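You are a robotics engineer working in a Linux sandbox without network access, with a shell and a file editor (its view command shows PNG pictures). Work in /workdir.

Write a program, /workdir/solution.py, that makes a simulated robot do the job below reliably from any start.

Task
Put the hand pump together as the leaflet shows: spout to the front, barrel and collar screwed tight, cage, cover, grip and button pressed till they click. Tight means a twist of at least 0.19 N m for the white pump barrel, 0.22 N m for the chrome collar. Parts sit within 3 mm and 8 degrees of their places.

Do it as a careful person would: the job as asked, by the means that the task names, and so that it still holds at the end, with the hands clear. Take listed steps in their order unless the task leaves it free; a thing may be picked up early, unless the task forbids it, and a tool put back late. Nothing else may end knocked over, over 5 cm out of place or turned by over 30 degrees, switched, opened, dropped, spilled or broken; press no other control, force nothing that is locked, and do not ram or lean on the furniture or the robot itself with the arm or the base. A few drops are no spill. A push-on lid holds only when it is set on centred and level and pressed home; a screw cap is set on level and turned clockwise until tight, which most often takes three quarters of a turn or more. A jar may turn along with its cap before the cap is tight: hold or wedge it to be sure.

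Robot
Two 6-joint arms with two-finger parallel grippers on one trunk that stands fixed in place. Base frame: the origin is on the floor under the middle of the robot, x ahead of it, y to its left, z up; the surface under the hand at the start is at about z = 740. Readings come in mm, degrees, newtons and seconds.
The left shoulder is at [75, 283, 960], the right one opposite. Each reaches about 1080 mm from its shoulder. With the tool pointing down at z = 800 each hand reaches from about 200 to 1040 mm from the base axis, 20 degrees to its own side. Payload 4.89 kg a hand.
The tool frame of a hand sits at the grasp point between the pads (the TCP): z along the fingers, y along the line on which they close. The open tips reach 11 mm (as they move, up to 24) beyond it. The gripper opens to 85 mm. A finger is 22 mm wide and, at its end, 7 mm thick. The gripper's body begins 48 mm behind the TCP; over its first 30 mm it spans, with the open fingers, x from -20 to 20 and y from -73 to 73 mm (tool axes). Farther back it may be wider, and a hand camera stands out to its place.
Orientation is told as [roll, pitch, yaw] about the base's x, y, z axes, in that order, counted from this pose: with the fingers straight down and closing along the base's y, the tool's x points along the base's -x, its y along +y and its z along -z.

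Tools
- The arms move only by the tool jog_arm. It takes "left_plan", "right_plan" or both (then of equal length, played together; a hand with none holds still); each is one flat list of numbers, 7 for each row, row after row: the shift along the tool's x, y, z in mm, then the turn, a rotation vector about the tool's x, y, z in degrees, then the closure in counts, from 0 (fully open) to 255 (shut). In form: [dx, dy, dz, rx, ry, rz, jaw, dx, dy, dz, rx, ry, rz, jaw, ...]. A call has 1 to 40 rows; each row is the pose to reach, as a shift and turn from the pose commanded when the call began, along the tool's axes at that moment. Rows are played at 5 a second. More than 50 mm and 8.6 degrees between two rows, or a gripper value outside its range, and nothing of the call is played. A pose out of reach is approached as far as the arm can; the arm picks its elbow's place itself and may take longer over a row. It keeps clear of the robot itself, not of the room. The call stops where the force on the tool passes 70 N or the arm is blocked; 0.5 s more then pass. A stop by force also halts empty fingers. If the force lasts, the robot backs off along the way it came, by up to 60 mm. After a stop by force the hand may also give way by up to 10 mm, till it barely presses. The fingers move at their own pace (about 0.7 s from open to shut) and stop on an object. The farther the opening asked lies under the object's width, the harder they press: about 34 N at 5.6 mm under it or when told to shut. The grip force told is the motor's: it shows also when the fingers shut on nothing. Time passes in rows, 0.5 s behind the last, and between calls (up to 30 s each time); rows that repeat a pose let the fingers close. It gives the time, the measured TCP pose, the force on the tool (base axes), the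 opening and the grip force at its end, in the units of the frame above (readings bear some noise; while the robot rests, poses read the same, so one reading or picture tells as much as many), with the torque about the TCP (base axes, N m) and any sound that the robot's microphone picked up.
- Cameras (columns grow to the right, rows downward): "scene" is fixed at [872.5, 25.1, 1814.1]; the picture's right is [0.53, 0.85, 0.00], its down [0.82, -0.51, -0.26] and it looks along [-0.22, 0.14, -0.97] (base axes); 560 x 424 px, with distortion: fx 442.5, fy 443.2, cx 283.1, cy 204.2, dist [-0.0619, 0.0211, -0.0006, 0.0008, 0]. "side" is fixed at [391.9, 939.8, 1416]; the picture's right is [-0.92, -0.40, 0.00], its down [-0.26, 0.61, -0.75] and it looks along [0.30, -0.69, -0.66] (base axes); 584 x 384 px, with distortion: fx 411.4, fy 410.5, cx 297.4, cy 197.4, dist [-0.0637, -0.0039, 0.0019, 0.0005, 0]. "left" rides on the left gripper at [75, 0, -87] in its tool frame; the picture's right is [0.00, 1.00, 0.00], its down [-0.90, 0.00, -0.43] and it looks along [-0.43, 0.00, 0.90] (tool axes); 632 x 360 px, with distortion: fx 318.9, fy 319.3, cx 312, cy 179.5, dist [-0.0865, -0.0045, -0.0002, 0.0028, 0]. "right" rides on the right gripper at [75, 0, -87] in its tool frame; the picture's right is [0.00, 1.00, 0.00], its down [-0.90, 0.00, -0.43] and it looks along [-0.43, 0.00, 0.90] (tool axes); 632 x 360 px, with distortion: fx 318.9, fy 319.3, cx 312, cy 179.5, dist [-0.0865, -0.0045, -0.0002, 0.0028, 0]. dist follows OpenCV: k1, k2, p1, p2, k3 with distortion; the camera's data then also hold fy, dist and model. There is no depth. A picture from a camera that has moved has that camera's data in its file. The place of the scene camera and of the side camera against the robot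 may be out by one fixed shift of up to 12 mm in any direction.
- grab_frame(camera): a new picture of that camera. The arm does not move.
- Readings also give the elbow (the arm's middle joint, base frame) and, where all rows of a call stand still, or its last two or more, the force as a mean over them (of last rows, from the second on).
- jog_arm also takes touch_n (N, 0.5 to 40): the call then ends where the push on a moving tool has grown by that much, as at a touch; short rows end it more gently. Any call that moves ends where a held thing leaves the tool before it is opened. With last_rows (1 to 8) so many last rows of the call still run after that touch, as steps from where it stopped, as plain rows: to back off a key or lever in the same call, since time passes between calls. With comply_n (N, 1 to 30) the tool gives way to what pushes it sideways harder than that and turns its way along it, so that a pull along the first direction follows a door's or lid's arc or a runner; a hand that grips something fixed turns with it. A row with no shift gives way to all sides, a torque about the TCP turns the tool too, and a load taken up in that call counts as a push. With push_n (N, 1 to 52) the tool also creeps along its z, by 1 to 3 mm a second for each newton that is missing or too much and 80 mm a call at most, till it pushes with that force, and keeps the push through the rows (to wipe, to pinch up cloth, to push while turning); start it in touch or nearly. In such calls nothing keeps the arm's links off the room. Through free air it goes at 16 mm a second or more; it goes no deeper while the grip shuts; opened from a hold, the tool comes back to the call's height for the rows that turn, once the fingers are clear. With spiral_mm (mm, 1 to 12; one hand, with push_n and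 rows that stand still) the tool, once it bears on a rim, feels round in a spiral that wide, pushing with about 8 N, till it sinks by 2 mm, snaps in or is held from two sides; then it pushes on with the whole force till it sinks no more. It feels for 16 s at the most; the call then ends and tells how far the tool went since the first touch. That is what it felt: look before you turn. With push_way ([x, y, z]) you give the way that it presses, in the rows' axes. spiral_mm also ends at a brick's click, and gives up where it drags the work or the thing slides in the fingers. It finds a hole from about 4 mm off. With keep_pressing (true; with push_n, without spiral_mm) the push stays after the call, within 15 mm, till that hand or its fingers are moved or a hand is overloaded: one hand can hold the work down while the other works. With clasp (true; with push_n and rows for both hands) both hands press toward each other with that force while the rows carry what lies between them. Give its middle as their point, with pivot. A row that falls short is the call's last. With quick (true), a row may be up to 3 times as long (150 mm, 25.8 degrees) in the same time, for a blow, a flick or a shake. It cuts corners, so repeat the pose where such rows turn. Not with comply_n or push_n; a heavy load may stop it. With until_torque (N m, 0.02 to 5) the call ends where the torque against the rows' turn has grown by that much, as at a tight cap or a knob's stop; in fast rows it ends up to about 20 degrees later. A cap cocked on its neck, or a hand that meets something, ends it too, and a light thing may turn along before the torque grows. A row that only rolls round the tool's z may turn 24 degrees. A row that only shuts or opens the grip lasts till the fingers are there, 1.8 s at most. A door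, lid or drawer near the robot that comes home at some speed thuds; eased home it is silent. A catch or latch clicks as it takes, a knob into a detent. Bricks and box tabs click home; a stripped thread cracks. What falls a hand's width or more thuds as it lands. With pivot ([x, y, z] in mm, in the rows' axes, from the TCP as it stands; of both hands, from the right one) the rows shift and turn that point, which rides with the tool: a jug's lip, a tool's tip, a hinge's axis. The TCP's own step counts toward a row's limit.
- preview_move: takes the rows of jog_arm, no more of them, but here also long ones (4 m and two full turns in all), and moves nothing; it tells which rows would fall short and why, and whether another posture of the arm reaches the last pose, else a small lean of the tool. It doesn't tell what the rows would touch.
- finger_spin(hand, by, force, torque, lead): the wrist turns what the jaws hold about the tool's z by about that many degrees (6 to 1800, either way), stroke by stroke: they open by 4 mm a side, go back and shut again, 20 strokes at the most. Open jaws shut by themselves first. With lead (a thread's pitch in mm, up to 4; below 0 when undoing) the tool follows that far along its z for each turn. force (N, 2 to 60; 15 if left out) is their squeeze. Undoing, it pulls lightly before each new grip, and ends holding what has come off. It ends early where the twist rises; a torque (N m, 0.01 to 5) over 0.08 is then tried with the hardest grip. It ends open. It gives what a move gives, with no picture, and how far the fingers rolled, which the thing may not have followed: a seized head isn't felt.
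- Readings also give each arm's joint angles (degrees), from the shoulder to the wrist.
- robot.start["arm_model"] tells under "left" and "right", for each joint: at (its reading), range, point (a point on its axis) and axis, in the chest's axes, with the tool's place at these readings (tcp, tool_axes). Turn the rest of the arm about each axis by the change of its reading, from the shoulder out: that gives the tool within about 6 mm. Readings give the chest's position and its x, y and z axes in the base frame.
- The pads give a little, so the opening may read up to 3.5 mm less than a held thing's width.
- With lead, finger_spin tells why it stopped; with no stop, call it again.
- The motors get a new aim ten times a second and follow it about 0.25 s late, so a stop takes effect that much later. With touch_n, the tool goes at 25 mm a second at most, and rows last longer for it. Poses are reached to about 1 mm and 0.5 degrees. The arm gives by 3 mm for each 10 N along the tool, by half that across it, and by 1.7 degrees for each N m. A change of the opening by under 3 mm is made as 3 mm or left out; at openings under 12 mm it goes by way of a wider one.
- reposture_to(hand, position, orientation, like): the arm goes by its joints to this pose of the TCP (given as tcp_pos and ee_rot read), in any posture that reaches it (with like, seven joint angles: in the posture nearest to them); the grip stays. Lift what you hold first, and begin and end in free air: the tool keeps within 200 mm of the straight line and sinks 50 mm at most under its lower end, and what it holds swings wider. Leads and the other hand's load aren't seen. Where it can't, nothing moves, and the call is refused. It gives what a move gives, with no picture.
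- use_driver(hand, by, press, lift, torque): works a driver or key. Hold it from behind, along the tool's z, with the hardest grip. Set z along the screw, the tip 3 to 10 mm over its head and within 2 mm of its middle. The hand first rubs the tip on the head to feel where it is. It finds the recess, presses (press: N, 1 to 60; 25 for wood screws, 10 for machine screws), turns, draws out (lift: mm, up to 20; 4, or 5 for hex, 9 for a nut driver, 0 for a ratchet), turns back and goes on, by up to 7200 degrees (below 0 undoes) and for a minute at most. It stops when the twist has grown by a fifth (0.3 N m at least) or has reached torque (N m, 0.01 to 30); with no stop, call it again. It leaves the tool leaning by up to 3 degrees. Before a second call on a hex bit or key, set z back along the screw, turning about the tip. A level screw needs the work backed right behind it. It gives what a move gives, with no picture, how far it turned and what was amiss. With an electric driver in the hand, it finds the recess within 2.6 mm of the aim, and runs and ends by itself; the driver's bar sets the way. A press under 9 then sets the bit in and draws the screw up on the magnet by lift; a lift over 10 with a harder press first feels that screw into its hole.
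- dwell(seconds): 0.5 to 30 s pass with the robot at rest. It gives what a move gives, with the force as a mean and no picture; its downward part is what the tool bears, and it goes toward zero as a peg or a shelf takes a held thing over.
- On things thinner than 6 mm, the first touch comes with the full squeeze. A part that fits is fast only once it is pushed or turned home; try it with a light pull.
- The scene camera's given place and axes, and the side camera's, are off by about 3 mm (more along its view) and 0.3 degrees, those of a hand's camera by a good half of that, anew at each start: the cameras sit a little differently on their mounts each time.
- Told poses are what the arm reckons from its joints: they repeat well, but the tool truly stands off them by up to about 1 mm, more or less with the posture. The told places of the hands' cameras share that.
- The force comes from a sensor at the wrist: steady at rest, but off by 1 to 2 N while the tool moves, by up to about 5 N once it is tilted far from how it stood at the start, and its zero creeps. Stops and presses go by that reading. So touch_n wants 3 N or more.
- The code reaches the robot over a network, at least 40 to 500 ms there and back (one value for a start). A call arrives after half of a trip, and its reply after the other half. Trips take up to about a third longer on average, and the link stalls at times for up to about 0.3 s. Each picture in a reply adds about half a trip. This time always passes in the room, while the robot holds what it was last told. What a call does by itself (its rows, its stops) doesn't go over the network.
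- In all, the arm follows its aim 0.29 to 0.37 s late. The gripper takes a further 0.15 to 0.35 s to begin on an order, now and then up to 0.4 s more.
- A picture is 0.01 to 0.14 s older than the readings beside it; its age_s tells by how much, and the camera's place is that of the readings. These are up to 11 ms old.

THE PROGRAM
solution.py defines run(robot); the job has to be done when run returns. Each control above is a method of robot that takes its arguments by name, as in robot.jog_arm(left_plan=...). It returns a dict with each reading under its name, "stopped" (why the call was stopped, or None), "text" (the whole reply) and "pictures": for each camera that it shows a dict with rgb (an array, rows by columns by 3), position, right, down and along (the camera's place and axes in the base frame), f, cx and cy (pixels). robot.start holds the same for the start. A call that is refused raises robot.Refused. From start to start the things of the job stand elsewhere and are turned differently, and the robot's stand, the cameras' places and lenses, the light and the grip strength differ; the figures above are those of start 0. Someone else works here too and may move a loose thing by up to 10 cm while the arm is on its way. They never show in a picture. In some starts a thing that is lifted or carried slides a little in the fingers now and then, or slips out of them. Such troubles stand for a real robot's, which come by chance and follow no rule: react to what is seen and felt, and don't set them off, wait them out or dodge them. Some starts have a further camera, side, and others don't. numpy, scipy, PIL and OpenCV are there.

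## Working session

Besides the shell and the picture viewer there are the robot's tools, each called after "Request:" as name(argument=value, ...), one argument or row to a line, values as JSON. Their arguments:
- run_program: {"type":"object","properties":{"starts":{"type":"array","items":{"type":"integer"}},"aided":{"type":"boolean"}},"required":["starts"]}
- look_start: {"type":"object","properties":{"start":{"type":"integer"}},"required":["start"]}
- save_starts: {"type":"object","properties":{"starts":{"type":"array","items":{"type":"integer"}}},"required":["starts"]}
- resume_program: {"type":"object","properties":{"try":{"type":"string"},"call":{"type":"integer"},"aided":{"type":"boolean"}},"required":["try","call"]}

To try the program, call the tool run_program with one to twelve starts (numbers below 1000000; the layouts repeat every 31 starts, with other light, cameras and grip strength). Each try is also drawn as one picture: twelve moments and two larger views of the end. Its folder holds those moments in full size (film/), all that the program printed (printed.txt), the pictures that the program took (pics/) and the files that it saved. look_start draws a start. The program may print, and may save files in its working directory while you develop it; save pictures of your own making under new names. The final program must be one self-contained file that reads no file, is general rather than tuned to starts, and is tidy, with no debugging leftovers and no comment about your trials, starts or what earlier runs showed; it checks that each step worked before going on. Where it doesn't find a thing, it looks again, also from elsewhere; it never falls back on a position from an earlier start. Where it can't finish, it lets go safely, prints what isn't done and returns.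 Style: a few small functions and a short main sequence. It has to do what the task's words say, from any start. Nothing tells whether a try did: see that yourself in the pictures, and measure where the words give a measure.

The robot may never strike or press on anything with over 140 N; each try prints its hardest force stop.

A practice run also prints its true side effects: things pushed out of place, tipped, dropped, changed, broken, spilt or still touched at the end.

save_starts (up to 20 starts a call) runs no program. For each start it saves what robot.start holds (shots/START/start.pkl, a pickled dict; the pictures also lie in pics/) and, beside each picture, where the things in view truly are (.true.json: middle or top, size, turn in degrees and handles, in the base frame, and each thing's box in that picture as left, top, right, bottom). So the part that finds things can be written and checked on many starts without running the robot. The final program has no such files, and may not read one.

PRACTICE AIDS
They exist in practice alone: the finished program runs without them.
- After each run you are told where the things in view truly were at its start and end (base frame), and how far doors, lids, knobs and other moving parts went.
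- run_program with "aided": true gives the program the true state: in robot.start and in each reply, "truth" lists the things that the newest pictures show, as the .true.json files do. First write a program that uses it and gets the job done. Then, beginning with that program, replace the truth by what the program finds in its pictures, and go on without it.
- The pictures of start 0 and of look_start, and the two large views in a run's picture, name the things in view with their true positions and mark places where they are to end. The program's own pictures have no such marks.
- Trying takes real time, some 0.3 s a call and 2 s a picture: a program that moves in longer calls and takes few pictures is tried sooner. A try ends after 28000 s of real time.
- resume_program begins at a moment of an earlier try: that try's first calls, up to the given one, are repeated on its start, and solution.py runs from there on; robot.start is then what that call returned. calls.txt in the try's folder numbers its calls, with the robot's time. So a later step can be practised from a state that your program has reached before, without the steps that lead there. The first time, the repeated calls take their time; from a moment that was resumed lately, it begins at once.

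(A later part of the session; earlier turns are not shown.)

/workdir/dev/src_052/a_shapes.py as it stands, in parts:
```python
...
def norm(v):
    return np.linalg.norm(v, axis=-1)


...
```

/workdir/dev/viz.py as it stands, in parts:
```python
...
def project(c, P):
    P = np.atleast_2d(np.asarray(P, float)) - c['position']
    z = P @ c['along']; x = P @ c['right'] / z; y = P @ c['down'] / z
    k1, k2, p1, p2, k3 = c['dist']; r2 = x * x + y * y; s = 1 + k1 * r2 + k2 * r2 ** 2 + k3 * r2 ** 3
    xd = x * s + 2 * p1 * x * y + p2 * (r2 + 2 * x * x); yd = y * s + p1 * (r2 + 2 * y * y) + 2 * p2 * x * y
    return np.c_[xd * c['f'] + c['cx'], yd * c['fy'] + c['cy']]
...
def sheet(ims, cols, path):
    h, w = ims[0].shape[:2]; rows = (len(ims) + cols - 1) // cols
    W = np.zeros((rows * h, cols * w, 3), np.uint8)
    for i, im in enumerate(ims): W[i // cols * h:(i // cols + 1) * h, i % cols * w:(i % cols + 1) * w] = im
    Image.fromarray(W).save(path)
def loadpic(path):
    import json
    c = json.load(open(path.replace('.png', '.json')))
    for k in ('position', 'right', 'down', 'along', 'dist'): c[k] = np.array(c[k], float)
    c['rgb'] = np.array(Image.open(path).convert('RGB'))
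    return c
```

Request:
run_program(
  starts=[2023,2024,2025,2026,2027,2028,2029,2030],
)

```text
start 2023: the program ran to its end; ended at 1394 s after 552 calls; force stops 0; side effects: none; picture: runs/052_start2023/film.png
truly, at the start (base frame, mm): blue valve ball middle [562.0, 364.0, 748.0], turned 91.0 degrees; black gasket middle [603.0, 150.0, 742.0], turned -16.0 degrees; chrome spout middle [723.0, 587.0, 758.0], turned -176.0 degrees; green outlet valve middle [920.0, 67.0, 749.0], turned -168.0 degrees; orange plunger middle [578.0, 67.0, 789.0], turned 22.0 degrees; grey guide bush middle [880.0, 187.0, 748.0], turned -36.0 degrees; red rod seal middle [934.0, 20.0, 742.0], turned -71.0 degrees; yellow ball cage middle [639.0, -5.0, 759.0], turned -90.0 degrees; white pump barrel middle [702.0, 359.0, 767.0], turned -151.0 degrees; chrome valve cover middle [713.0, -156.0, 751.0], turned -166.0 degrees; chrome collar middle [774.0, 70.0, 765.0], turned -90.0 degrees; black ribbed grip middle [671.0, 445.0, 750.0], turned -86.0 degrees; grey grip button middle [779.0, -10.0, 763.0], turned -90.0 degrees; small draining board middle [744.0, -5.0, 750.0], turned -90.0 degrees; hand pump leaflet middle [889.0, 489.0, 873.0], turned -91.0 degrees
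truly, at the end (base frame, mm): blue valve ball middle [744.0, 230.0, 809.0], turned 88.0 degrees; black gasket middle [744.0, 231.0, 837.0], turned -17.0 degrees; chrome spout middle [710.0, 229.0, 857.0], turned -90.0 degrees; green outlet valve middle [688.0, 229.0, 876.0], turned 135.0 degrees; orange plunger middle [745.0, 230.0, 871.0], turned 39.0 degrees; grey guide bush middle [745.0, 230.0, 881.0], turned -33.0 degrees; red rod seal middle [744.0, 230.0, 892.0], turned -36.0 degrees; yellow ball cage middle [744.0, 230.0, 811.0], turned -63.0 degrees; white pump barrel middle [744.0, 230.0, 835.0], turned 42.0 degrees; chrome valve cover middle [688.0, 230.0, 879.0], turned -130.0 degrees; chrome collar middle [744.0, 230.0, 884.0], turned -96.0 degrees; black ribbed grip middle [745.0, 230.0, 918.0], turned -97.0 degrees; grey grip button middle [745.0, 230.0, 929.0], turned -69.0 degrees; white hose elbow middle [689.0, 749.0, 769.0], turned -90.0 degrees; red outlet valve middle [629.0, 795.0, 758.0], turned -90.0 degrees; hand pump leaflet middle [889.0, 489.0, 873.0], turned -91.0 degrees
The barrel is tight at 0.48 N m.
The collar is tight at 0.48 N m.
The pump is put together.

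start 2024: the program ran to its end; ended at 542 s after 261 calls; force stops 0; side effects: hp barrel on the floor; picture: runs/052_start2024/film.png
truly, at the start (base frame, mm): blue valve ball middle [621.0, 207.0, 748.0], turned -108.0 degrees; black gasket middle [986.0, -140.0, 742.0], turned 33.0 degrees; chrome spout middle [729.0, 502.0, 758.0], turned -86.0 degrees; green outlet valve middle [700.0, -204.0, 749.0], turned -90.0 degrees; orange plunger middle [721.0, 151.0, 750.0], turned 22.0 degrees; grey guide bush middle [627.0, -53.0, 748.0], turned 20.0 degrees; red rod seal middle [835.0, -98.0, 750.0], turned 90.0 degrees; yellow ball cage middle [718.0, -29.0, 759.0], turned 7.0 degrees; white pump barrel middle [698.0, 236.0, 785.0], turned -115.0 degrees; chrome valve cover middle [754.0, -198.0, 752.0], turned 175.0 degrees; chrome collar middle [833.0, 26.0, 765.0], turned -91.0 degrees; black ribbed grip middle [756.0, 374.0, 750.0], turned -102.0 degrees; grey grip button middle [822.0, -49.0, 763.0], turned -31.0 degrees; small draining board middle [801.0, -48.0, 750.0], turned -91.0 degrees; hand pump leaflet middle [938.0, 420.0, 873.0], turned -90.0 degrees
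truly, at the end (base frame, mm): blue valve ball middle [794.0, 180.0, 809.0], turned -86.0 degrees; black gasket middle [986.0, -140.0, 742.0], turned 33.0 degrees; chrome spout middle [729.0, 502.0, 758.0], turned -86.0 degrees; green outlet valve middle [700.0, -204.0, 749.0], turned -90.0 degrees; orange plunger middle [667.0, 330.0, 750.0], turned 105.0 degrees; grey guide bush middle [627.0, -53.0, 748.0], turned 20.0 degrees; red rod seal middle [835.0, -98.0, 750.0], turned 90.0 degrees; yellow ball cage middle [794.0, 180.0, 811.0], turned 28.0 degrees; white pump barrel middle [483.0, 109.0, 27.0], turned 156.0 degrees; chrome valve cover middle [754.0, -198.0, 752.0], turned 175.0 degrees; chrome collar middle [833.0, 26.0, 765.0], turned -91.0 degrees; black ribbed grip middle [756.0, 374.0, 750.0], turned -102.0 degrees; grey grip button middle [822.0, -49.0, 763.0], turned -31.0 degrees; red outlet valve middle [679.0, 745.0, 758.0], turned -90.0 degrees; white hose elbow middle [739.0, 699.0, 769.0], turned -90.0 degrees; blue inlet valve middle [679.0, 800.0, 758.0], turned -90.0 degrees
the left arm did not get where it should: 
the left arm did not get where it should: 
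the left arm did not get where it should: 
Stopped: the barrel is nowhere to be seen. Not done: barrel, gasket, spout, plunger, bush, seal, collar, valve, cover, grip, button

start 2025: the program ran to its end; ended at 1668 s after 628 calls; force stops 0; side effects: none; picture: runs/052_start2025/film.png
truly, at the start (base frame, mm): blue valve ball middle [568.0, -115.0, 748.0], turned 170.0 degrees; black gasket middle [922.0, 22.0, 742.0], turned -88.0 degrees; chrome spout middle [642.0, 398.0, 758.0], turned -159.0 degrees; green outlet valve middle [609.0, 40.0, 749.0], turned 24.0 degrees; orange plunger middle [806.0, -193.0, 797.0], turned 36.0 degrees; grey guide bush middle [651.0, -300.0, 748.0], turned -152.0 degrees; red rod seal middle [689.0, 55.0, 742.0], turned -65.0 degrees; yellow ball cage middle [649.0, -138.0, 759.0], turned -89.0 degrees; white pump barrel middle [712.0, 263.0, 767.0], turned 125.0 degrees; chrome valve cover middle [725.0, -161.0, 759.0], turned 128.0 degrees; chrome collar middle [791.0, -42.0, 765.0], turned 172.0 degrees; black ribbed grip middle [618.0, 276.0, 750.0], turned -89.0 degrees; grey grip button middle [790.0, -141.0, 763.0], turned -89.0 degrees; small draining board middle [754.0, -136.0, 750.0], turned -89.0 degrees; hand pump leaflet middle [891.0, 312.0, 873.0], turned -90.0 degrees
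truly, at the end (base frame, mm): blue valve ball middle [744.0, 80.0, 809.0], turned -151.0 degrees; black gasket middle [743.0, 81.0, 837.0], turned -129.0 degrees; chrome spout middle [710.0, 80.0, 857.0], turned -89.0 degrees; green outlet valve middle [689.0, 80.0, 876.0], turned 36.0 degrees; orange plunger middle [744.0, 80.0, 871.0], turned 58.0 degrees; grey guide bush middle [744.0, 80.0, 881.0], turned -112.0 degrees; red rod seal middle [744.0, 80.0, 892.0], turned -76.0 degrees; yellow ball cage middle [744.0, 80.0, 811.0], turned -59.0 degrees; white pump barrel middle [744.0, 80.0, 835.0], turned 171.0 degrees; chrome valve cover middle [688.0, 80.0, 879.0], turned 54.0 degrees; chrome collar middle [744.0, 80.0, 884.0], turned 179.0 degrees; black ribbed grip middle [744.0, 80.0, 918.0], turned -89.0 degrees; grey grip button middle [744.0, 80.0, 929.0], turned -74.0 degrees; red outlet valve middle [629.0, 645.0, 758.0], turned -90.0 degrees; white hose elbow middle [689.0, 599.0, 769.0], turned -90.0 degrees; blue inlet valve middle [629.0, 700.0, 758.0], turned -90.0 degrees
The barrel is tight at 0.65 N m.
The collar is tight at 0.35 N m.
the cover slipped out of the fingers
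The pump is put together.

start 2026: the program ran to its end; ended at 1485 s after 615 calls; force stops 0; side effects: none; picture: runs/052_start2026/film.png
truly, at the start (base frame, mm): blue valve ball middle [916.0, 128.0, 748.0], turned 121.0 degrees; black gasket middle [945.0, -159.0, 748.0], turned -103.0 degrees; chrome spout middle [719.0, 432.0, 758.0], turned -114.0 degrees; green outlet valve middle [728.0, -91.0, 757.0], turned 72.0 degrees; orange plunger middle [924.0, -79.0, 797.0], turned 174.0 degrees; grey guide bush middle [678.0, 121.0, 748.0], turned 109.0 degrees; red rod seal middle [967.0, 58.0, 742.0], turned -32.0 degrees; yellow ball cage middle [679.0, -114.0, 759.0], turned -90.0 degrees; white pump barrel middle [756.0, 268.0, 767.0], turned -132.0 degrees; chrome valve cover middle [766.0, -160.0, 759.0], turned 94.0 degrees; chrome collar middle [814.0, -38.0, 765.0], turned -90.0 degrees; black ribbed grip middle [650.0, 303.0, 750.0], turned -90.0 degrees; grey grip button middle [819.0, -118.0, 763.0], turned -90.0 degrees; hand pump leaflet middle [929.0, 369.0, 873.0], turned -89.0 degrees; small draining board middle [784.0, -113.0, 750.0], turned -90.0 degrees
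truly, at the end (base frame, mm): blue valve ball middle [794.0, 130.0, 809.0], turned 55.0 degrees; black gasket middle [794.0, 131.0, 837.0], turned -69.0 degrees; chrome spout middle [759.0, 127.0, 857.0], turned -86.0 degrees; green outlet valve middle [737.0, 126.0, 876.0], turned 90.0 degrees; orange plunger middle [795.0, 130.0, 871.0], turned -173.0 degrees; grey guide bush middle [794.0, 130.0, 881.0], turned 109.0 degrees; red rod seal middle [795.0, 130.0, 892.0], turned -40.0 degrees; yellow ball cage middle [795.0, 130.0, 811.0], turned -53.0 degrees; white pump barrel middle [794.0, 130.0, 835.0], turned 58.0 degrees; chrome valve cover middle [738.0, 126.0, 879.0], turned 129.0 degrees; chrome collar middle [794.0, 130.0, 884.0], turned -77.0 degrees; black ribbed grip middle [795.0, 130.0, 918.0], turned -86.0 degrees; grey grip button middle [795.0, 130.0, 929.0], turned -77.0 degrees; red outlet valve middle [679.0, 695.0, 758.0], turned -90.0 degrees; white hose elbow middle [739.0, 649.0, 769.0], turned -90.0 degrees; brass thumb nut middle [739.0, 725.0, 755.0], turned -90.0 degrees
The barrel is tight at 0.67 N m.
the fingers did not get the gasket
The collar is tight at 0.36 N m.
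The pump is put together.

start 2027: the program ran to its end; ended at 1461 s after 586 calls; force stops 0; side effects: none; picture: runs/052_start2027/film.png
truly, at the start (base frame, mm): blue valve ball middle [682.0, -208.0, 756.0], turned -176.0 degrees; black gasket middle [886.0, -81.0, 754.0], turned -147.0 degrees; chrome spout middle [713.0, 417.0, 758.0], turned -38.0 degrees; green outlet valve middle [624.0, -73.0, 757.0], turned 65.0 degrees; orange plunger middle [997.0, -92.0, 789.0], turned -69.0 degrees; grey guide bush middle [877.0, 124.0, 748.0], turned -164.0 degrees; red rod seal middle [797.0, 38.0, 747.0], turned -73.0 degrees; yellow ball cage middle [664.0, -92.0, 759.0], turned -92.0 degrees; white pump barrel middle [665.0, 230.0, 785.0], turned -90.0 degrees; chrome valve cover middle [731.0, -174.0, 759.0], turned -92.0 degrees; chrome collar middle [801.0, -21.0, 765.0], turned -92.0 degrees; black ribbed grip middle [736.0, 286.0, 750.0], turned 88.0 degrees; grey grip button middle [804.0, -102.0, 763.0], turned -92.0 degrees; hand pump leaflet middle [938.0, 370.0, 873.0], turned -90.0 degrees
truly, at the end (base frame, mm): blue valve ball middle [794.0, 130.0, 809.0], turned -137.0 degrees; black gasket middle [794.0, 131.0, 837.0], turned -137.0 degrees; chrome spout middle [760.0, 130.0, 857.0], turned -90.0 degrees; green outlet valve middle [739.0, 130.0, 876.0], turned 95.0 degrees; orange plunger middle [794.0, 130.0, 871.0], turned -33.0 degrees; grey guide bush middle [794.0, 131.0, 881.0], turned -89.0 degrees; red rod seal middle [794.0, 130.0, 892.0], turned -106.0 degrees; yellow ball cage middle [794.0, 130.0, 811.0], turned -68.0 degrees; white pump barrel middle [794.0, 130.0, 835.0], turned -90.0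 degrees; chrome valve cover middle [738.0, 130.0, 879.0], turned -53.0 degrees; chrome collar middle [794.0, 130.0, 884.0], turned -89.0 degrees; black ribbed grip middle [794.0, 130.0, 918.0], turned 94.0 degrees; grey grip button middle [794.0, 130.0, 929.0], turned -60.0 degrees; red outlet valve middle [679.0, 695.0, 758.0], turned -90.0 degrees; white hose elbow middle [739.0, 649.0, 769.0], turned -90.0 degrees; brass thumb nut middle [739.0, 725.0, 755.0], turned -90.0 degrees
The barrel is tight at 0.58 N m.
the fingers met something on their way to the seal
the fingers met something on their way to the seal
the fingers met something on their way to the seal
the fingers met something on their way to the seal
The collar is tight at 0.43 N m.
The pump is put together.

start 2028: the program ran to its end; ended at 1414 s after 564 calls; force stops 0; side effects: none; picture: runs/052_start2028/film.png
truly, at the start (base frame, mm): blue valve ball middle [606.0, 240.0, 748.0], turned 56.0 degrees; black gasket middle [962.0, -133.0, 742.0], turned 116.0 degrees; chrome spout middle [715.0, 514.0, 758.0], turned -48.0 degrees; green outlet valve middle [1007.0, 36.0, 749.0], turned 173.0 degrees; orange plunger middle [956.0, 161.0, 789.0], turned 160.0 degrees; grey guide bush middle [832.0, -141.0, 756.0], turned -36.0 degrees; red rod seal middle [624.0, 157.0, 742.0], turned 145.0 degrees; yellow ball cage middle [672.0, -34.0, 759.0], turned -88.0 degrees; white pump barrel middle [706.0, 272.0, 785.0], turned -67.0 degrees; chrome valve cover middle [738.0, -181.0, 752.0], turned -178.0 degrees; chrome collar middle [803.0, 47.0, 765.0], turned -88.0 degrees; black ribbed grip middle [719.0, 360.0, 750.0], turned -146.0 degrees; grey grip button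 middle [812.0, -33.0, 763.0], turned -88.0 degrees; hand pump leaflet middle [938.0, 420.0, 873.0], turned -90.0 degrees; small draining board middle [777.0, -29.0, 750.0], turned -88.0 degrees
truly, at the end (base frame, mm): blue valve ball middle [794.0, 180.0, 809.0], turned 65.0 degrees; chrome spout middle [760.0, 180.0, 857.0], turned -90.0 degrees; green outlet valve middle [738.0, 180.0, 876.0], turned -159.0 degrees; grey guide bush middle [794.0, 180.0, 881.0], turned -12.0 degrees; red rod seal middle [794.0, 180.0, 892.0], turned 158.0 degrees; yellow ball cage middle [794.0, 180.0, 811.0], turned -57.0 degrees; white pump barrel middle [794.0, 180.0, 835.0], turned -64.0 degrees; chrome valve cover middle [738.0, 180.0, 879.0], turned 1.0 degrees; chrome collar middle [794.0, 180.0, 884.0], turned -87.0 degrees; black ribbed grip middle [795.0, 180.0, 918.0], turned -158.0 degrees; grey grip button middle [795.0, 180.0, 929.0], turned -73.0 degrees; red outlet valve middle [679.0, 745.0, 758.0], turned -90.0 degrees; white hose elbow middle [739.0, 699.0, 769.0], turned -90.0 degrees; blue inlet valve middle [679.0, 800.0, 758.0], turned -90.0 degrees; brass thumb nut middle [739.0, 775.0, 755.0], turned -90.0 degrees; green pressure sensor middle [804.0, 710.0, 762.0], turned -90.0 degrees
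The barrel is tight at 0.71 N m.
The collar is tight at 0.47 N m.
The pump is put together.

start 2029: the program ran to its end; ended at 1638 s after 560 calls; force stops 0; side effects: none; picture: runs/052_start2029/film.png
truly, at the start (base frame, mm): blue valve ball middle [713.0, 216.0, 748.0], turned 96.0 degrees; black gasket middle [868.0, -74.0, 750.0], turned 15.0 degrees; chrome spout middle [790.0, 589.0, 758.0], turned 85.0 degrees; green outlet valve middle [673.0, 131.0, 749.0], turned 54.0 degrees; orange plunger middle [1046.0, 129.0, 789.0], turned -133.0 degrees; grey guide bush middle [934.0, 20.0, 756.0], turned 16.0 degrees; red rod seal middle [1007.0, 262.0, 742.0], turned -40.0 degrees; yellow ball cage middle [739.0, 45.0, 759.0], turned -90.0 degrees; white pump barrel middle [813.0, 481.0, 767.0], turned -146.0 degrees; chrome valve cover middle [801.0, -93.0, 755.0], turned 94.0 degrees; chrome collar middle [874.0, 120.0, 765.0], turned -90.0 degrees; black ribbed grip middle [713.0, 450.0, 750.0], turned -105.0 degrees; grey grip button middle [879.0, 40.0, 763.0], turned -90.0 degrees; small draining board middle [844.0, 45.0, 750.0], turned -90.0 degrees
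truly, at the end (base frame, mm): blue valve ball middle [844.0, 280.0, 809.0], turned 99.0 degrees; black gasket middle [844.0, 281.0, 837.0], turned 34.0 degrees; chrome spout middle [809.0, 280.0, 857.0], turned -89.0 degrees; green outlet valve middle [787.0, 280.0, 876.0], turned 66.0 degrees; orange plunger middle [845.0, 280.0, 871.0], turned -126.0 degrees; grey guide bush middle [845.0, 280.0, 881.0], turned 33.0 degrees; yellow ball cage middle [844.0, 280.0, 811.0], turned -72.0 degrees; white pump barrel middle [844.0, 280.0, 835.0], turned 84.0 degrees; chrome valve cover middle [788.0, 280.0, 879.0], turned 141.0 degrees; chrome collar middle [844.0, 280.0, 884.0], turned -89.0 degrees; black ribbed grip middle [845.0, 280.0, 918.0], turned -114.0 degrees; grey grip button middle [845.0, 280.0, 929.0], turned -72.0 degrees
The barrel is tight at 0.84 N m.
The collar is tight at 0.35 N m.
The pump is put together.

start 2030: the program ran to its end; ended at 1458 s after 620 calls; force stops 0; side effects: none; picture: runs/052_start2030/film.png
truly, at the start (base frame, mm): blue valve ball middle [710.0, 14.0, 756.0], turned -33.0 degrees; black gasket middle [650.0, 144.0, 742.0], turned -175.0 degrees; chrome spout middle [657.0, 502.0, 758.0], turned -177.0 degrees; green outlet valve middle [728.0, -194.0, 757.0], turned 159.0 degrees; orange plunger middle [888.0, 98.0, 789.0], turned 170.0 degrees; grey guide bush middle [724.0, 92.0, 748.0], turned -139.0 degrees; red rod seal middle [953.0, -253.0, 742.0], turned -117.0 degrees; yellow ball cage middle [698.0, -102.0, 759.0], turned -96.0 degrees; white pump barrel middle [710.0, 261.0, 767.0], turned -127.0 degrees; chrome valve cover middle [776.0, -155.0, 759.0], turned 6.0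 degrees; chrome collar middle [828.0, -24.0, 765.0], turned 143.0 degrees; black ribbed grip middle [738.0, 381.0, 750.0], turned 78.0 degrees; grey grip button middle [837.0, -121.0, 763.0], turned -96.0 degrees; small draining board middle [802.0, -113.0, 750.0], turned -96.0 degrees
truly, at the end (base frame, mm): blue valve ball middle [794.0, 130.0, 809.0], turned -5.0 degrees; black gasket middle [795.0, 130.0, 837.0], turned -160.0 degrees; chrome spout middle [760.0, 130.0, 857.0], turned -89.0 degrees; green outlet valve middle [737.0, 129.0, 876.0], turned -175.0 degrees; orange plunger middle [794.0, 129.0, 871.0], turned -177.0 degrees; grey guide bush middle [794.0, 130.0, 881.0], turned -128.0 degrees; yellow ball cage middle [794.0, 130.0, 811.0], turned -66.0 degrees; white pump barrel middle [794.0, 130.0, 835.0], turned -42.0 degrees; chrome valve cover middle [738.0, 130.0, 879.0], turned 39.0 degrees; chrome collar middle [794.0, 130.0, 884.0], turned 152.0 degrees; black ribbed grip middle [794.0, 129.0, 918.0], turned 64.0 degrees; grey grip button middle [794.0, 129.0, 929.0], turned -74.0 degrees; red outlet valve middle [679.0, 695.0, 758.0], turned -90.0 degrees; white hose elbow middle [739.0, 649.0, 769.0], turned -90.0 degrees; blue inlet valve middle [679.0, 750.0, 758.0], turned -90.0 degrees; brass thumb nut middle [739.0, 725.0, 755.0], turned -90.0 degrees
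The barrel is tight at 0.86 N m.
the gasket slipped out of the fingers
the seal slipped out of the fingers
The collar is tight at 0.49 N m.
the cover slipped out of the fingers
The pump is put together.
```

```bash
cd /workdir; ls runs/052_start2024 runs/052_start2024/film; head -c 1500 runs/052_start2024/calls.txt; echo; tail -n +95 runs/052_start2024/calls.txt | cut -c1-200 | head -120
```

```text
runs/052_start2024:
calls.txt
film
film.png
pics
printed.txt
solution.py

runs/052_start2024/film:
00_0s.png
01_27s.png
02_55s.png
03_83s.png
04_132s.png
05_158s.png
06_198s.png
07_236s.png
08_295s.png
09_380s.png
10_448s.png
11_542s.png
1 2.5 s jog_arm
2 4.5 s jog_arm
3 4.6 s grab_frame
4 6.6 s jog_arm
5 6.7 s grab_frame
6 8.7 s jog_arm
7 8.8 s grab_frame
8 10.8 s jog_arm
9 10.9 s grab_frame
10 14.5 s jog_arm
11 16.6 s jog_arm
12 16.8 s grab_frame
13 18.8 s jog_arm
14 18.8 s grab_frame
15 20.8 s jog_arm
16 20.9 s grab_frame
17 22.9 s jog_arm
18 23.0 s grab_frame
19 25.0 s jog_arm
20 25.1 s grab_frame
21 27.1 s jog_arm
22 27.1 s grab_frame
23 43.8 s jog_arm
24 43.9 s grab_frame
25 46.9 s jog_arm
26 47.0 s grab_frame
27 50.3 s jog_arm
28 50.4 s grab_frame
29 55.4 s jog_arm
30 55.5 s grab_frame
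31 58.5 s jog_arm
32 58.6 s grab_frame
33 61.9 s jog_arm
34 61.9 s grab_frame
35 68.3 s jog_arm
36 71.8 s jog_arm
37 71.9 s grab_frame
38 74.9 s jog_arm
39 75.0 s grab_frame
40 78.2 s jog_arm
41 78.2 s grab_frame
42 83.2 s jog_arm
43 83.3 s grab_frame
44 86.3 s jog_arm
45 86.4 s grab_frame
46 89.6 s jog_arm
47 89.7 s grab_frame
48 106.5 s jog_arm
49 110.5 s jog_arm
50 110.6 s grab_frame
51 116.2 s jog_arm
52 116.3 s grab_frame
53 119.7 s jog_arm
54 119.8 s grab_frame
55 132.4 s jog_arm
56 135.6 s jog_arm
57 135.6 s grab_frame
58 136.8 s jog_arm
59 138.9 s jog_arm
60 140.5 s jog_arm
61 141.4 s jog_arm
62 142.9 s jog_arm
63 148.7 s jog_arm
64 148.8 s grab_frame
65 150.2 s jog_arm
66 152.2 s jog_arm
67 153.5 s jog_arm
68 154.8 s jog_arm
69 157.8 s jog_arm
70 159.2 s jog_arm
71 160.6 s jog_arm
72 160.7 s grab_frame
73 166.3 s jog_arm
74 167.7 s jog_arm
75 167.8 s grab_frame
76 173.4 s jog_arm
77 173.5 s grab_frame
78 177.1 s
95 208.7 s jog_arm
96 209.8 s jog_arm
97 213.0 s jog_arm
98 213.1 s grab_frame
99 217.5 s jog_arm
100 217.6 s grab_frame
101 222.7 s jog_arm
102 225.8 s jog_arm
103 225.8 s grab_frame
104 232.3 s jog_arm
105 232.4 s grab_frame
106 233.6 s jog_arm
107 235.8 s jog_arm
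108 237.9 s jog_arm
109 238.8 s jog_arm
110 240.3 s jog_arm
111 245.0 s jog_arm
112 245.1 s grab_frame
113 246.5 s jog_arm
114 248.9 s jog_arm
115 250.2 s jog_arm
116 251.6 s jog_arm
117 253.0 s jog_arm
118 254.1 s jog_arm
119 255.8 s jog_arm
120 258.2 s jog_arm
121 259.3 s jog_arm
122 261.1 s jog_arm
123 262.2 s jog_arm
124 264.8 s jog_arm
125 264.9 s grab_frame
126 269.4 s jog_arm
127 269.4 s grab_frame
128 274.5 s jog_arm
129 277.6 s jog_arm
130 277.7 s grab_frame
131 281.1 s jog_arm
132 281.2 s grab_frame
133 284.6 s jog_arm
134 284.6 s grab_frame
135 289.9 s jog_arm
136 289.9 s grab_frame
137 295.0 s jog_arm
138 298.4 s jog_arm
139 298.4 s grab_frame
140 300.5 s jog_arm
141 300.6 s grab_frame
142 302.6 s jog_arm
143 302.6 s grab_frame
144 304.7 s jog_arm
145 304.7 s grab_frame
146 308.4 s jog_arm
147 310.5 s jog_arm
148 310.6 s grab_frame
149 312.6 s jog_arm
150 312.7 s grab_frame
151 314.7 s jog_arm
152 314.8 s grab_frame
153 316.8 s jog_arm
154 316.9 s grab_frame
155 318.9 s jog_arm
156 318.9 s grab_frame
157 321.0 s jog_arm
158 321.0 s grab_frame
159 337.9 s jog_arm
160 341.4 s jog_arm
161 341.5 s grab_frame
162 343.5 s jog_arm
163 343.6 s grab_frame
164 345.6 s jog_arm
165 345.7 s grab_frame
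166 347.7 s jog_arm
167 347.7 s grab_frame
168 351.6 s jog_arm
169 353.9 s jog_arm
170 354.0 s grab_frame
171 356.0 s jog_arm
172 356.1 s grab_frame
173 358.1 s jog_arm
174 358.2 s grab_frame
175 360.2 s jog_arm
176 360.3 s grab_frame
177 362.3 s jog_arm
178 362.4 s grab_frame
179 364.4 s jog_arm
180 364.5 s grab_frame
181 379.9 s jog_arm
182 383.0 s jog_arm
183 383.1 s grab_frame
184 385.1 s jog_arm
185 385.2 s grab_frame
186 387.2 s jog_arm
187 387.3 s grab_frame
188 389.3 s jog_arm
189 389.4 s grab_frame
190 393.0 s jog_arm
191 395.3 s jog_arm
192 395.4 s grab_frame
193 397.4 s jog_arm
194 397.6 s grab_frame
195 399.6 s jog_arm
196 399.7 s grab_frame
197 401.7 s jog_arm
198 401.8 s grab_frame
199 403.8 s jog_arm
200 403.9 s grab_frame
201 405.9 s jog_arm
202 405.9 s grab_frame
203 421.6 s jog_arm
204 425.1 s jog_arm
205 425.2 s grab_frame
206 427.2 s jog_arm
207 427.2 s grab_frame
208 429.2 s jog_arm
209 429.3 s grab_frame
210 431.4 s jog_arm
211 431.4 s grab_frame
212 435.2 s jog_arm
213 437.4 s jog_arm
214 437.5 s grab_frame
```

View /workdir/runs/052_start2024/film.png

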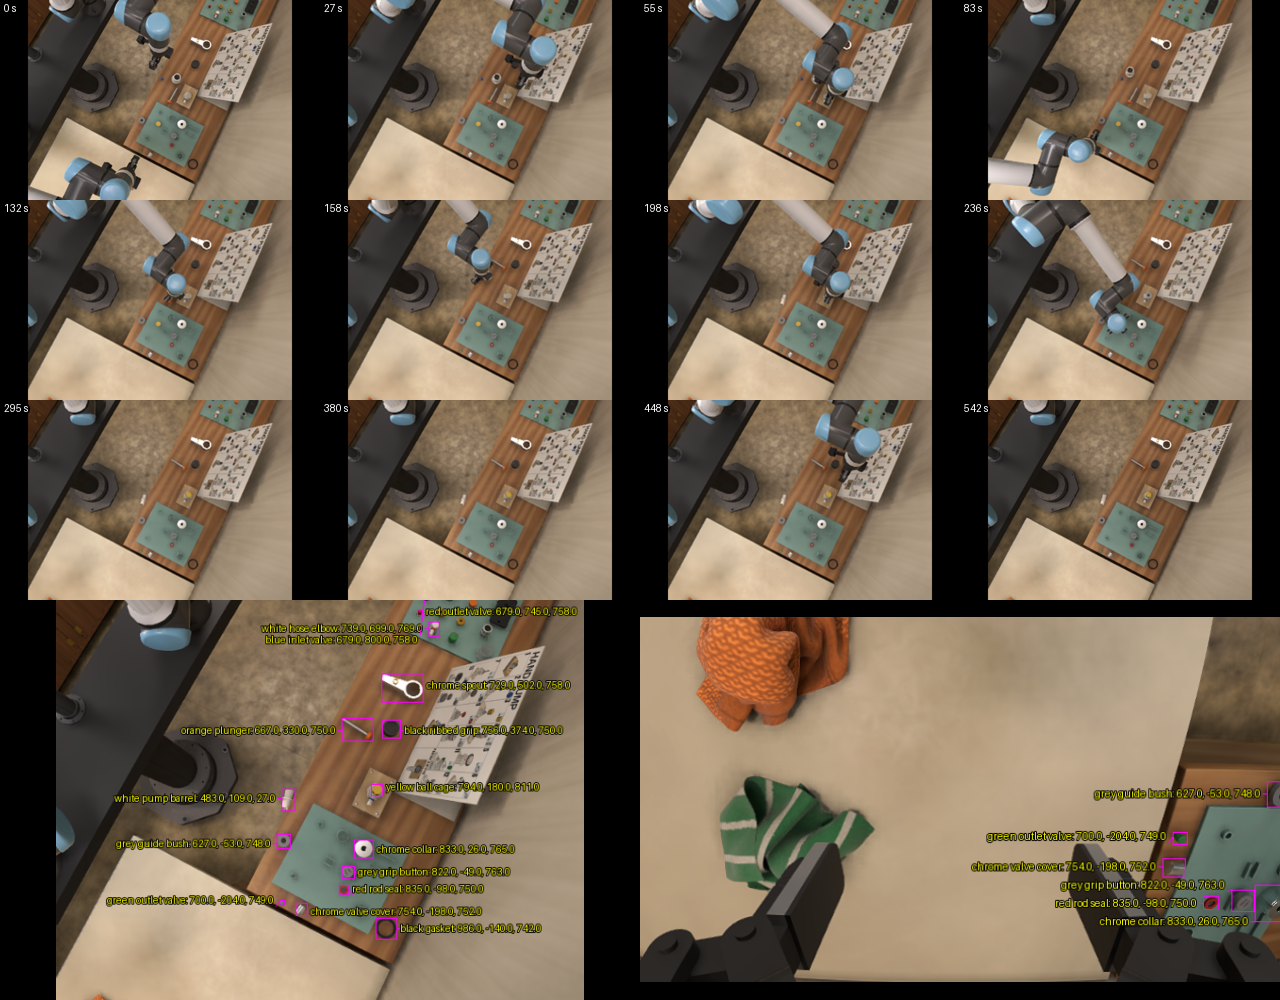

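```bash
cd /workdir; ls runs/052_start2024/pics | grep png | head -60 | tr '\n' ' '; sed -n 48,100p runs/052_start2024/calls.txt | tr '\n' ';'; cat dev/viz.py | head -40
```

```text
000_left.png 000_right.png 000_scene.png 000_side.png 003_right.png 006_right.png 008_right.png 010_right.png 014_left.png 016_left.png 019_left.png 021_left.png 023_left.png 026_left.png 029_left.png 031_left.png 034_left.png 037_left.png 039_left.png 042_left.png 046_right.png 049_right.png 051_right.png 054_right.png 056_right.png 059_right.png 063_left.png 066_left.png 068_left.png 072_left.png 081_left.png 090_left.png 094_left.png 096_left.png 099_left.png 101_left.png 110_left.png 121_left.png 123_left.png 127_left.png 129_left.png 137_left.png 152_left.png 154_left.png 158_left.png 160_left.png 162_left.png 164_left.png 168_right.png 170_right.png 172_right.png 174_right.png 177_left.png 180_left.png 182_left.png 184_left.png 186_left.png 188_left.png 192_right.png 194_right.png 48 106.5 s jog_arm;49 110.5 s jog_arm;50 110.6 s grab_frame;51 116.2 s jog_arm;52 116.3 s grab_frame;53 119.7 s jog_arm;54 119.8 s grab_frame;55 132.4 s jog_arm;56 135.6 s jog_arm;57 135.6 s grab_frame;58 136.8 s jog_arm;59 138.9 s jog_arm;60 140.5 s jog_arm;61 141.4 s jog_arm;62 142.9 s jog_arm;63 148.7 s jog_arm;64 148.8 s grab_frame;65 150.2 s jog_arm;66 152.2 s jog_arm;67 153.5 s jog_arm;68 154.8 s jog_arm;69 157.8 s jog_arm;70 159.2 s jog_arm;71 160.6 s jog_arm;72 160.7 s grab_frame;73 166.3 s jog_arm;74 167.7 s jog_arm;75 167.8 s grab_frame;76 173.4 s jog_arm;77 173.5 s grab_frame;78 177.1 s jog_arm;79 177.2 s grab_frame;80 181.1 s jog_arm;81 181.2 s grab_frame;82 182.4 s jog_arm;83 184.5 s jog_arm;84 186.7 s jog_arm;85 187.6 s jog_arm;86 189.1 s jog_arm;87 197.6 s jog_arm;88 197.6 s grab_frame;89 199.0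 s jog_arm;90 201.2 s jog_arm;91 202.6 s jog_arm;92 203.9 s jog_arm;93 205.2 s jog_arm;94 206.3 s jog_arm;95 208.7 s jog_arm;96 209.8 s jog_arm;97 213.0 s jog_arm;98 213.1 s grab_frame;99 217.5 s jog_arm;100 217.6 s grab_frame;import numpy as np, cv2, pickle
from PIL import Image
def project(c, P):
    P = np.atleast_2d(np.asarray(P, float)) - c['position']
    z = P @ c['along']; x = P @ c['right'] / z; y = P @ c['down'] / z
    k1, k2, p1, p2, k3 = c['dist']; r2 = x * x + y * y; s = 1 + k1 * r2 + k2 * r2 ** 2 + k3 * r2 ** 3
    xd = x * s + 2 * p1 * x * y + p2 * (r2 + 2 * x * x); yd = y * s + p1 * (r2 + 2 * y * y) + 2 * p2 * x * y
    return np.c_[xd * c['f'] + c['cx'], yd * c['fy'] + c['cy']]
def virt(c, target, half, px=400):
    """virtual pinhole view, upright, centred on target; half = half width in mm at the target"""
    target = np.asarray(target, float)
    a = target - c['position']; d = np.linalg.norm(a); a /= d
    r = np.cross(a, [0, 0, 1.]); r /= np.linalg.norm(r); dn = np.cross(a, r)
    u = (np.arange(px) - px / 2 + .5) / (px / 2) * half
    U, V = np.meshgrid(u, u)
    P = target + U[..., None] * r + V[..., None] * dn
    uv = project(c, P.reshape(-1, 3)).reshape(px, px, 2).astype(np.float32)
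    return cv2.remap(c['rgb'], uv[..., 0], uv[..., 1], cv2.INTER_CUBIC)
def sheet(ims, cols, path):
    h, w = ims[0].shape[:2]; rows = (len(ims) + cols - 1) // cols
    W = np.zeros((rows * h, cols * w, 3), np.uint8)
    for i, im in enumerate(ims): W[i // cols * h:(i // cols + 1) * h, i % cols * w:(i % cols + 1) * w] = im
    Image.fromarray(W).save(path)
def loadpic(path):
    import json
    c = json.load(open(path.replace('.png', '.json')))
    for k in ('position', 'right', 'down', 'along', 'dist'): c[k] = np.array(c[k], float)
    c['rgb'] = np.array(Image.open(path).convert('RGB'))
    return c
```

```bash
cd /workdir; python3 - <<'E'
import sys; sys.path[:0]=['dev']
from viz import *
d='runs/052_start2024/pics/'
ims=[]
for n in ('063','066','068','072','081','090','094','096'):
    c=loadpic(d+n+'_left.png'); im=c['rgb'].copy(); cv2.putText(im,n,(5,20),0,.7,(255,255,0),2); ims.append(im); print(n,c['position'],c['along'],c['right'])
sheet(ims,2,'pics/a.png')
E
```

```text
063 [656.5 204.2 907.2] [ 0.3049 -0.3017 -0.9034] [0.7046 0.7096 0.0008]
066 [690.   78.6 906.5] [ 0.113   0.4174 -0.9017] [-0.9646  0.264   0.0013]
068 [775.  113.3 906.8] [-0.376   0.218  -0.9006] [-0.5047 -0.8632  0.0019]
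072 [722.2 222.9 911.9] [-0.0185 -0.3851 -0.9228] [ 0.9992 -0.0395 -0.0035]
081 [592.3 342.1 897. ] [ 0.3788 -0.0609 -0.9235] [ 0.1554  0.9879 -0.0015]
090 [546.1 224.8 907. ] [ 0.4181 -0.1149 -0.9011] [ 0.2629  0.9648 -0.0011]
094 [671.5 260.1 906.2] [-0.3042 -0.3063 -0.9021] [ 0.7078 -0.7064  0.0012]
096 [545.9 226.1 905.4] [ 0.4155 -0.1141 -0.9024] [ 0.2598  0.9657 -0.0024]
```

View /workdir/pics/a.png

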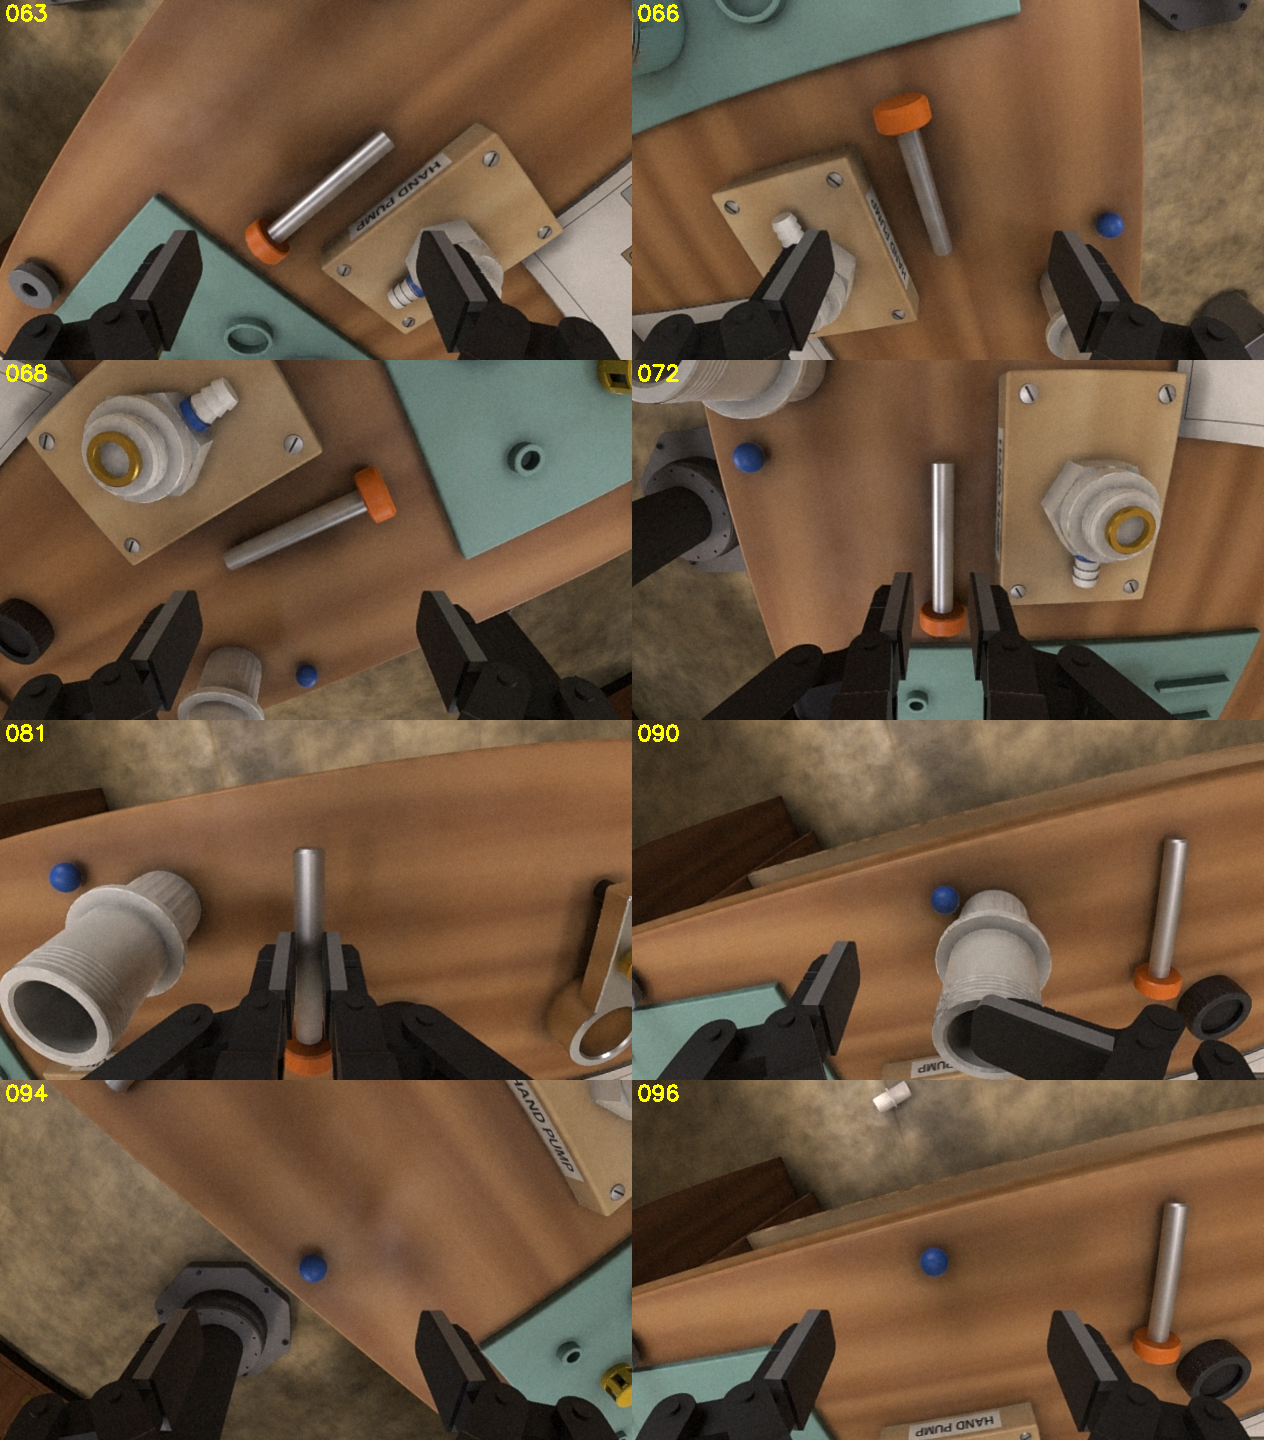

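```bash
cd /workdir; python3 - <<'E'
import sys,glob,os; sys.path[:0]=['dev']
from viz import *
d='runs/052_start2026/pics/'
ims=[]
seat=np.array([738,130,875.])
for f in sorted(glob.glob(d+'*_left.png')):
    c=loadpic(f); 
    p=c['position']; t=(875-p[2])/c['along'][2]; hit=p+t*c['along']
    if np.linalg.norm(hit-seat)<45 and p[2]>960: print(os.path.basename(f),p,c['along'],hit.round())
E
cat runs/052_start2026/printed.txt; tail -230 runs/052_start2026/calls.txt | awk '{printf "%s:%s:%s ", $1,$2,substr($4,1,3)}'
```

```text
037_left.png [720.9 130.1 997.8] [ 0.432   0.0031 -0.9019] [780. 131. 875.]
503_left.png [ 664.7  129.8 1032.4] [ 4.299e-01 -9.000e-04 -9.029e-01] [740. 130. 875.]
505_left.png [ 793.2  182.3 1032.4] [-0.3077 -0.302  -0.9023] [740. 130. 875.]
507_left.png [676.7 237.8 995.9] [ 0.3636 -0.6199 -0.6954] [740. 130. 875.]
515_left.png [ 665.3  129.3 1031.9] [ 0.4293  0.0048 -0.9032] [740. 130. 875.]
517_left.png [ 792.9  183.  1031.5] [-0.3042 -0.3045 -0.9026] [740. 130. 875.]
519_left.png [676.5 238.2 995.4] [ 0.3666 -0.6194 -0.6943] [740. 131. 875.]
533_left.png [ 665.3  130.7 1032.7] [ 0.4252 -0.0034 -0.9051] [739. 130. 875.]
535_left.png [ 793.6  182.9 1032.2] [-0.3079 -0.3025 -0.902 ] [740. 130. 875.]
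537_left.png [677.1 237.7 995.9] [ 0.3604 -0.6201 -0.6969] [740. 130. 875.]
552_left.png [ 665.7  125.5 1017.8] [ 0.4293  0.0047 -0.9031] [734. 126. 875.]
577_left.png [ 661.4  125.5 1027.6] [ 4.294e-01 -2.000e-04 -9.031e-01] [734. 125. 875.]
The barrel is tight at 0.67 N m.
the fingers did not get the gasket
The collar is tight at 0.36 N m.
The pump is put together.
386:935.9:jog 387:938.1:jog 388:939.2:jog 389:940.5:jog 390:942.5:jog 391:943.5:jog 392:945.0:jog 393:953.0:jog 394:953.1:gra 395:954.5:jog 396:956.4:jog 397:957.8:jog 398:959.1:jog 399:961.2:jog 400:961.2:gra 401:965.7:jog 402:965.8:gra 403:971.5:jog 404:975.1:jog 405:975.1:gra 406:980.0:jog 407:980.1:gra 408:981.3:jog 409:983.6:jog 410:984.7:jog 411:986.1:jog 412:987.0:jog 413:988.6:jog 414:993.5:jog 415:993.5:gra 416:995.0:jog 417:996.6:jog 418:999.7:jog 419:1001.1:jog 420:1002.4:jog 421:1003.8:jog 422:1005.0:jog 423:1008.4:jog 424:1009.6:jog 425:1010.9:jog 426:1013.6:jog 427:1013.7:gra 428:1018.2:jog 429:1018.3:gra 430:1023.4:jog 431:1026.5:jog 432:1026.6:gra 433:1033.0:jog 434:1033.1:gra 435:1034.3:jog 436:1036.5:jog 437:1038.7:jog 438:1039.6:jog 439:1041.2:jog 440:1046.5:jog 441:1046.5:gra 442:1048.0:jog 443:1052.0:jog 444:1121.9:fin 445:1123.2:jog 446:1127.0:jog 447:1128.2:jog 448:1132.8:jog 449:1134.2:jog 450:1135.7:jog 451:1137.3:jog 452:1137.4:gra 453:1142.3:jog 454:1142.4:gra 455:1145.1:jog 456:1145.2:gra 457:1150.3:jog 458:1154.3:jog 459:1156.3:jog 460:1157.5:jog 461:1158.6:jog 462:1160.0:jog 463:1162.1:jog 464:1162.2:gra 465:1167.9:jog 466:1168.0:gra 467:1170.7:jog 468:1170.7:gra 469:1175.9:jog 470:1179.0:jog 471:1196.8:fin 472:1198.1:jog 473:1201.3:jog 474:1204.5:jog 475:1206.1:jog 476:1207.0:jog 477:1208.0:jog 478:1209.3:jog 479:1210.7:jog 480:1212.3:jog 481:1212.3:gra 482:1217.3:jog 483:1217.3:gra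 484:1220.0:jog 485:1220.1:gra 486:1224.0:jog 487:1224.1:gra 488:1228.6:jog 489:1228.7:gra 490:1233.2:jog 491:1233.3:gra 492:1241.6:jog 493:1241.7:gra 494:1242.9:jog 495:1245.0:jog 496:1246.6:jog 497:1247.5:jog 498:1249.1:jog 499:1254.2:jog 500:1254.3:gra 501:1255.7:jog 502:1257.2:jog 503:1258.5:jog 504:1259.9:jog 505:1261.3:jog 506:1262.4:jog 507:1264.7:jog 508:1265.8:jog 509:1269.0:jog 510:1269.1:gra 511:1273.7:jog 512:1273.8:gra 513:1278.9:jog 514:1282.0:jog 515:1282.1:gra 516:1289.6:jog 517:1289.7:gra 518:1291.0:jog 519:1293.1:jog 520:1295.3:jog 521:1296.3:jog 522:1297.9:jog 523:1304.2:jog 524:1304.3:gra 525:1306.0:jog 526:1308.0:jog 527:1309.3:jog 528:1310.7:jog 529:1312.0:jog 530:1313.6:jog 531:1314.7:jog 532:1316.9:jog 533:1319.4:jog 534:1320.6:jog 535:1322.5:jog 536:1323.7:jog 537:1326.5:jog 538:1326.6:gra 539:1331.0:jog 540:1331.1:gra 541:1336.2:jog 542:1339.4:jog 543:1339.4:gra 544:1347.0:jog 545:1347.1:gra 546:1348.4:jog 547:1350.5:jog 548:1351.9:jog 549:1352.8:jog 550:1354.4:jog 551:1360.1:jog 552:1360.2:gra 553:1361.7:jog 554:1363.9:jog 555:1365.7:jog 556:1367.1:jog 557:1369.2:jog 558:1370.3:jog 559:1372.3:jog 560:1374.7:jog 561:1375.8:jog 562:1377.5:jog 563:1378.7:jog 564:1381.9:jog 565:1382.0:gra 566:1386.5:jog 567:1386.6:gra 568:1391.7:jog 569:1394.8:jog 570:1394.9:gra 571:1403.4:jog 572:1403.5:gra 573:1404.7:jog 574:1406.9:jog 575:1409.1:jog 576:1410.0:jog 577:1411.6:jog 578:1416.5:jog 579:1416.6:gra 580:1418.0:jog 581:1420.0:jog 582:1421.4:jog 583:1422.7:jog 584:1424.6:jog 585:1424.6:gra 586:1429.2:jog 587:1429.2:gra 588:1435.0:jog 589:1438.5:jog 590:1438.6:gra 591:1444.3:jog 592:1444.3:gra 593:1445.6:jog 594:1447.7:jog 595:1449.7:jog 596:1450.7:jog 597:1452.2:jog 598:1457.4:jog 599:1457.5:gra 600:1459.0:jog 601:1461.0:jog 602:1462.4:jog 603:1463.7:jog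 604:1465.1:jog 605:1466.3:jog 606:1468.3:jog 607:1470.6:jog 608:1471.8:jog 609:1473.5:jog 610:1475.9:jog 611:1477.0:jog 612:1479.0:jog 613:1480.1:jog 614:1483.5:jog 615:1484.9:jog 
```

```bash
cd /workdir; python3 - <<'E'
import sys; sys.path[:0]=['dev']
from viz import *
d='runs/052_start2026/pics/'
ims=[]
for n in ('503','515','533','505','517','535'):
    c=loadpic(d+n+'_left.png')
    u=np.linspace(-80,80,420); X,Y=np.meshgrid(u,u,indexing='ij')
    P=np.stack([755-X,130-Y,0*X+867],-1)
    uv=project(c,P.reshape(-1,3)).reshape(420,420,2).astype(np.float32)
    im=cv2.remap(c['rgb'],uv[...,0],uv[...,1],cv2.INTER_CUBIC); cv2.line(im,(210,0),(210,420),(255,0,0),1); cv2.putText(im,n,(5,20),0,.7,(255,255,0),2); ims.append(im)
sheet(ims,3,'pics/a.png')
E
```

```text
(no output)
```

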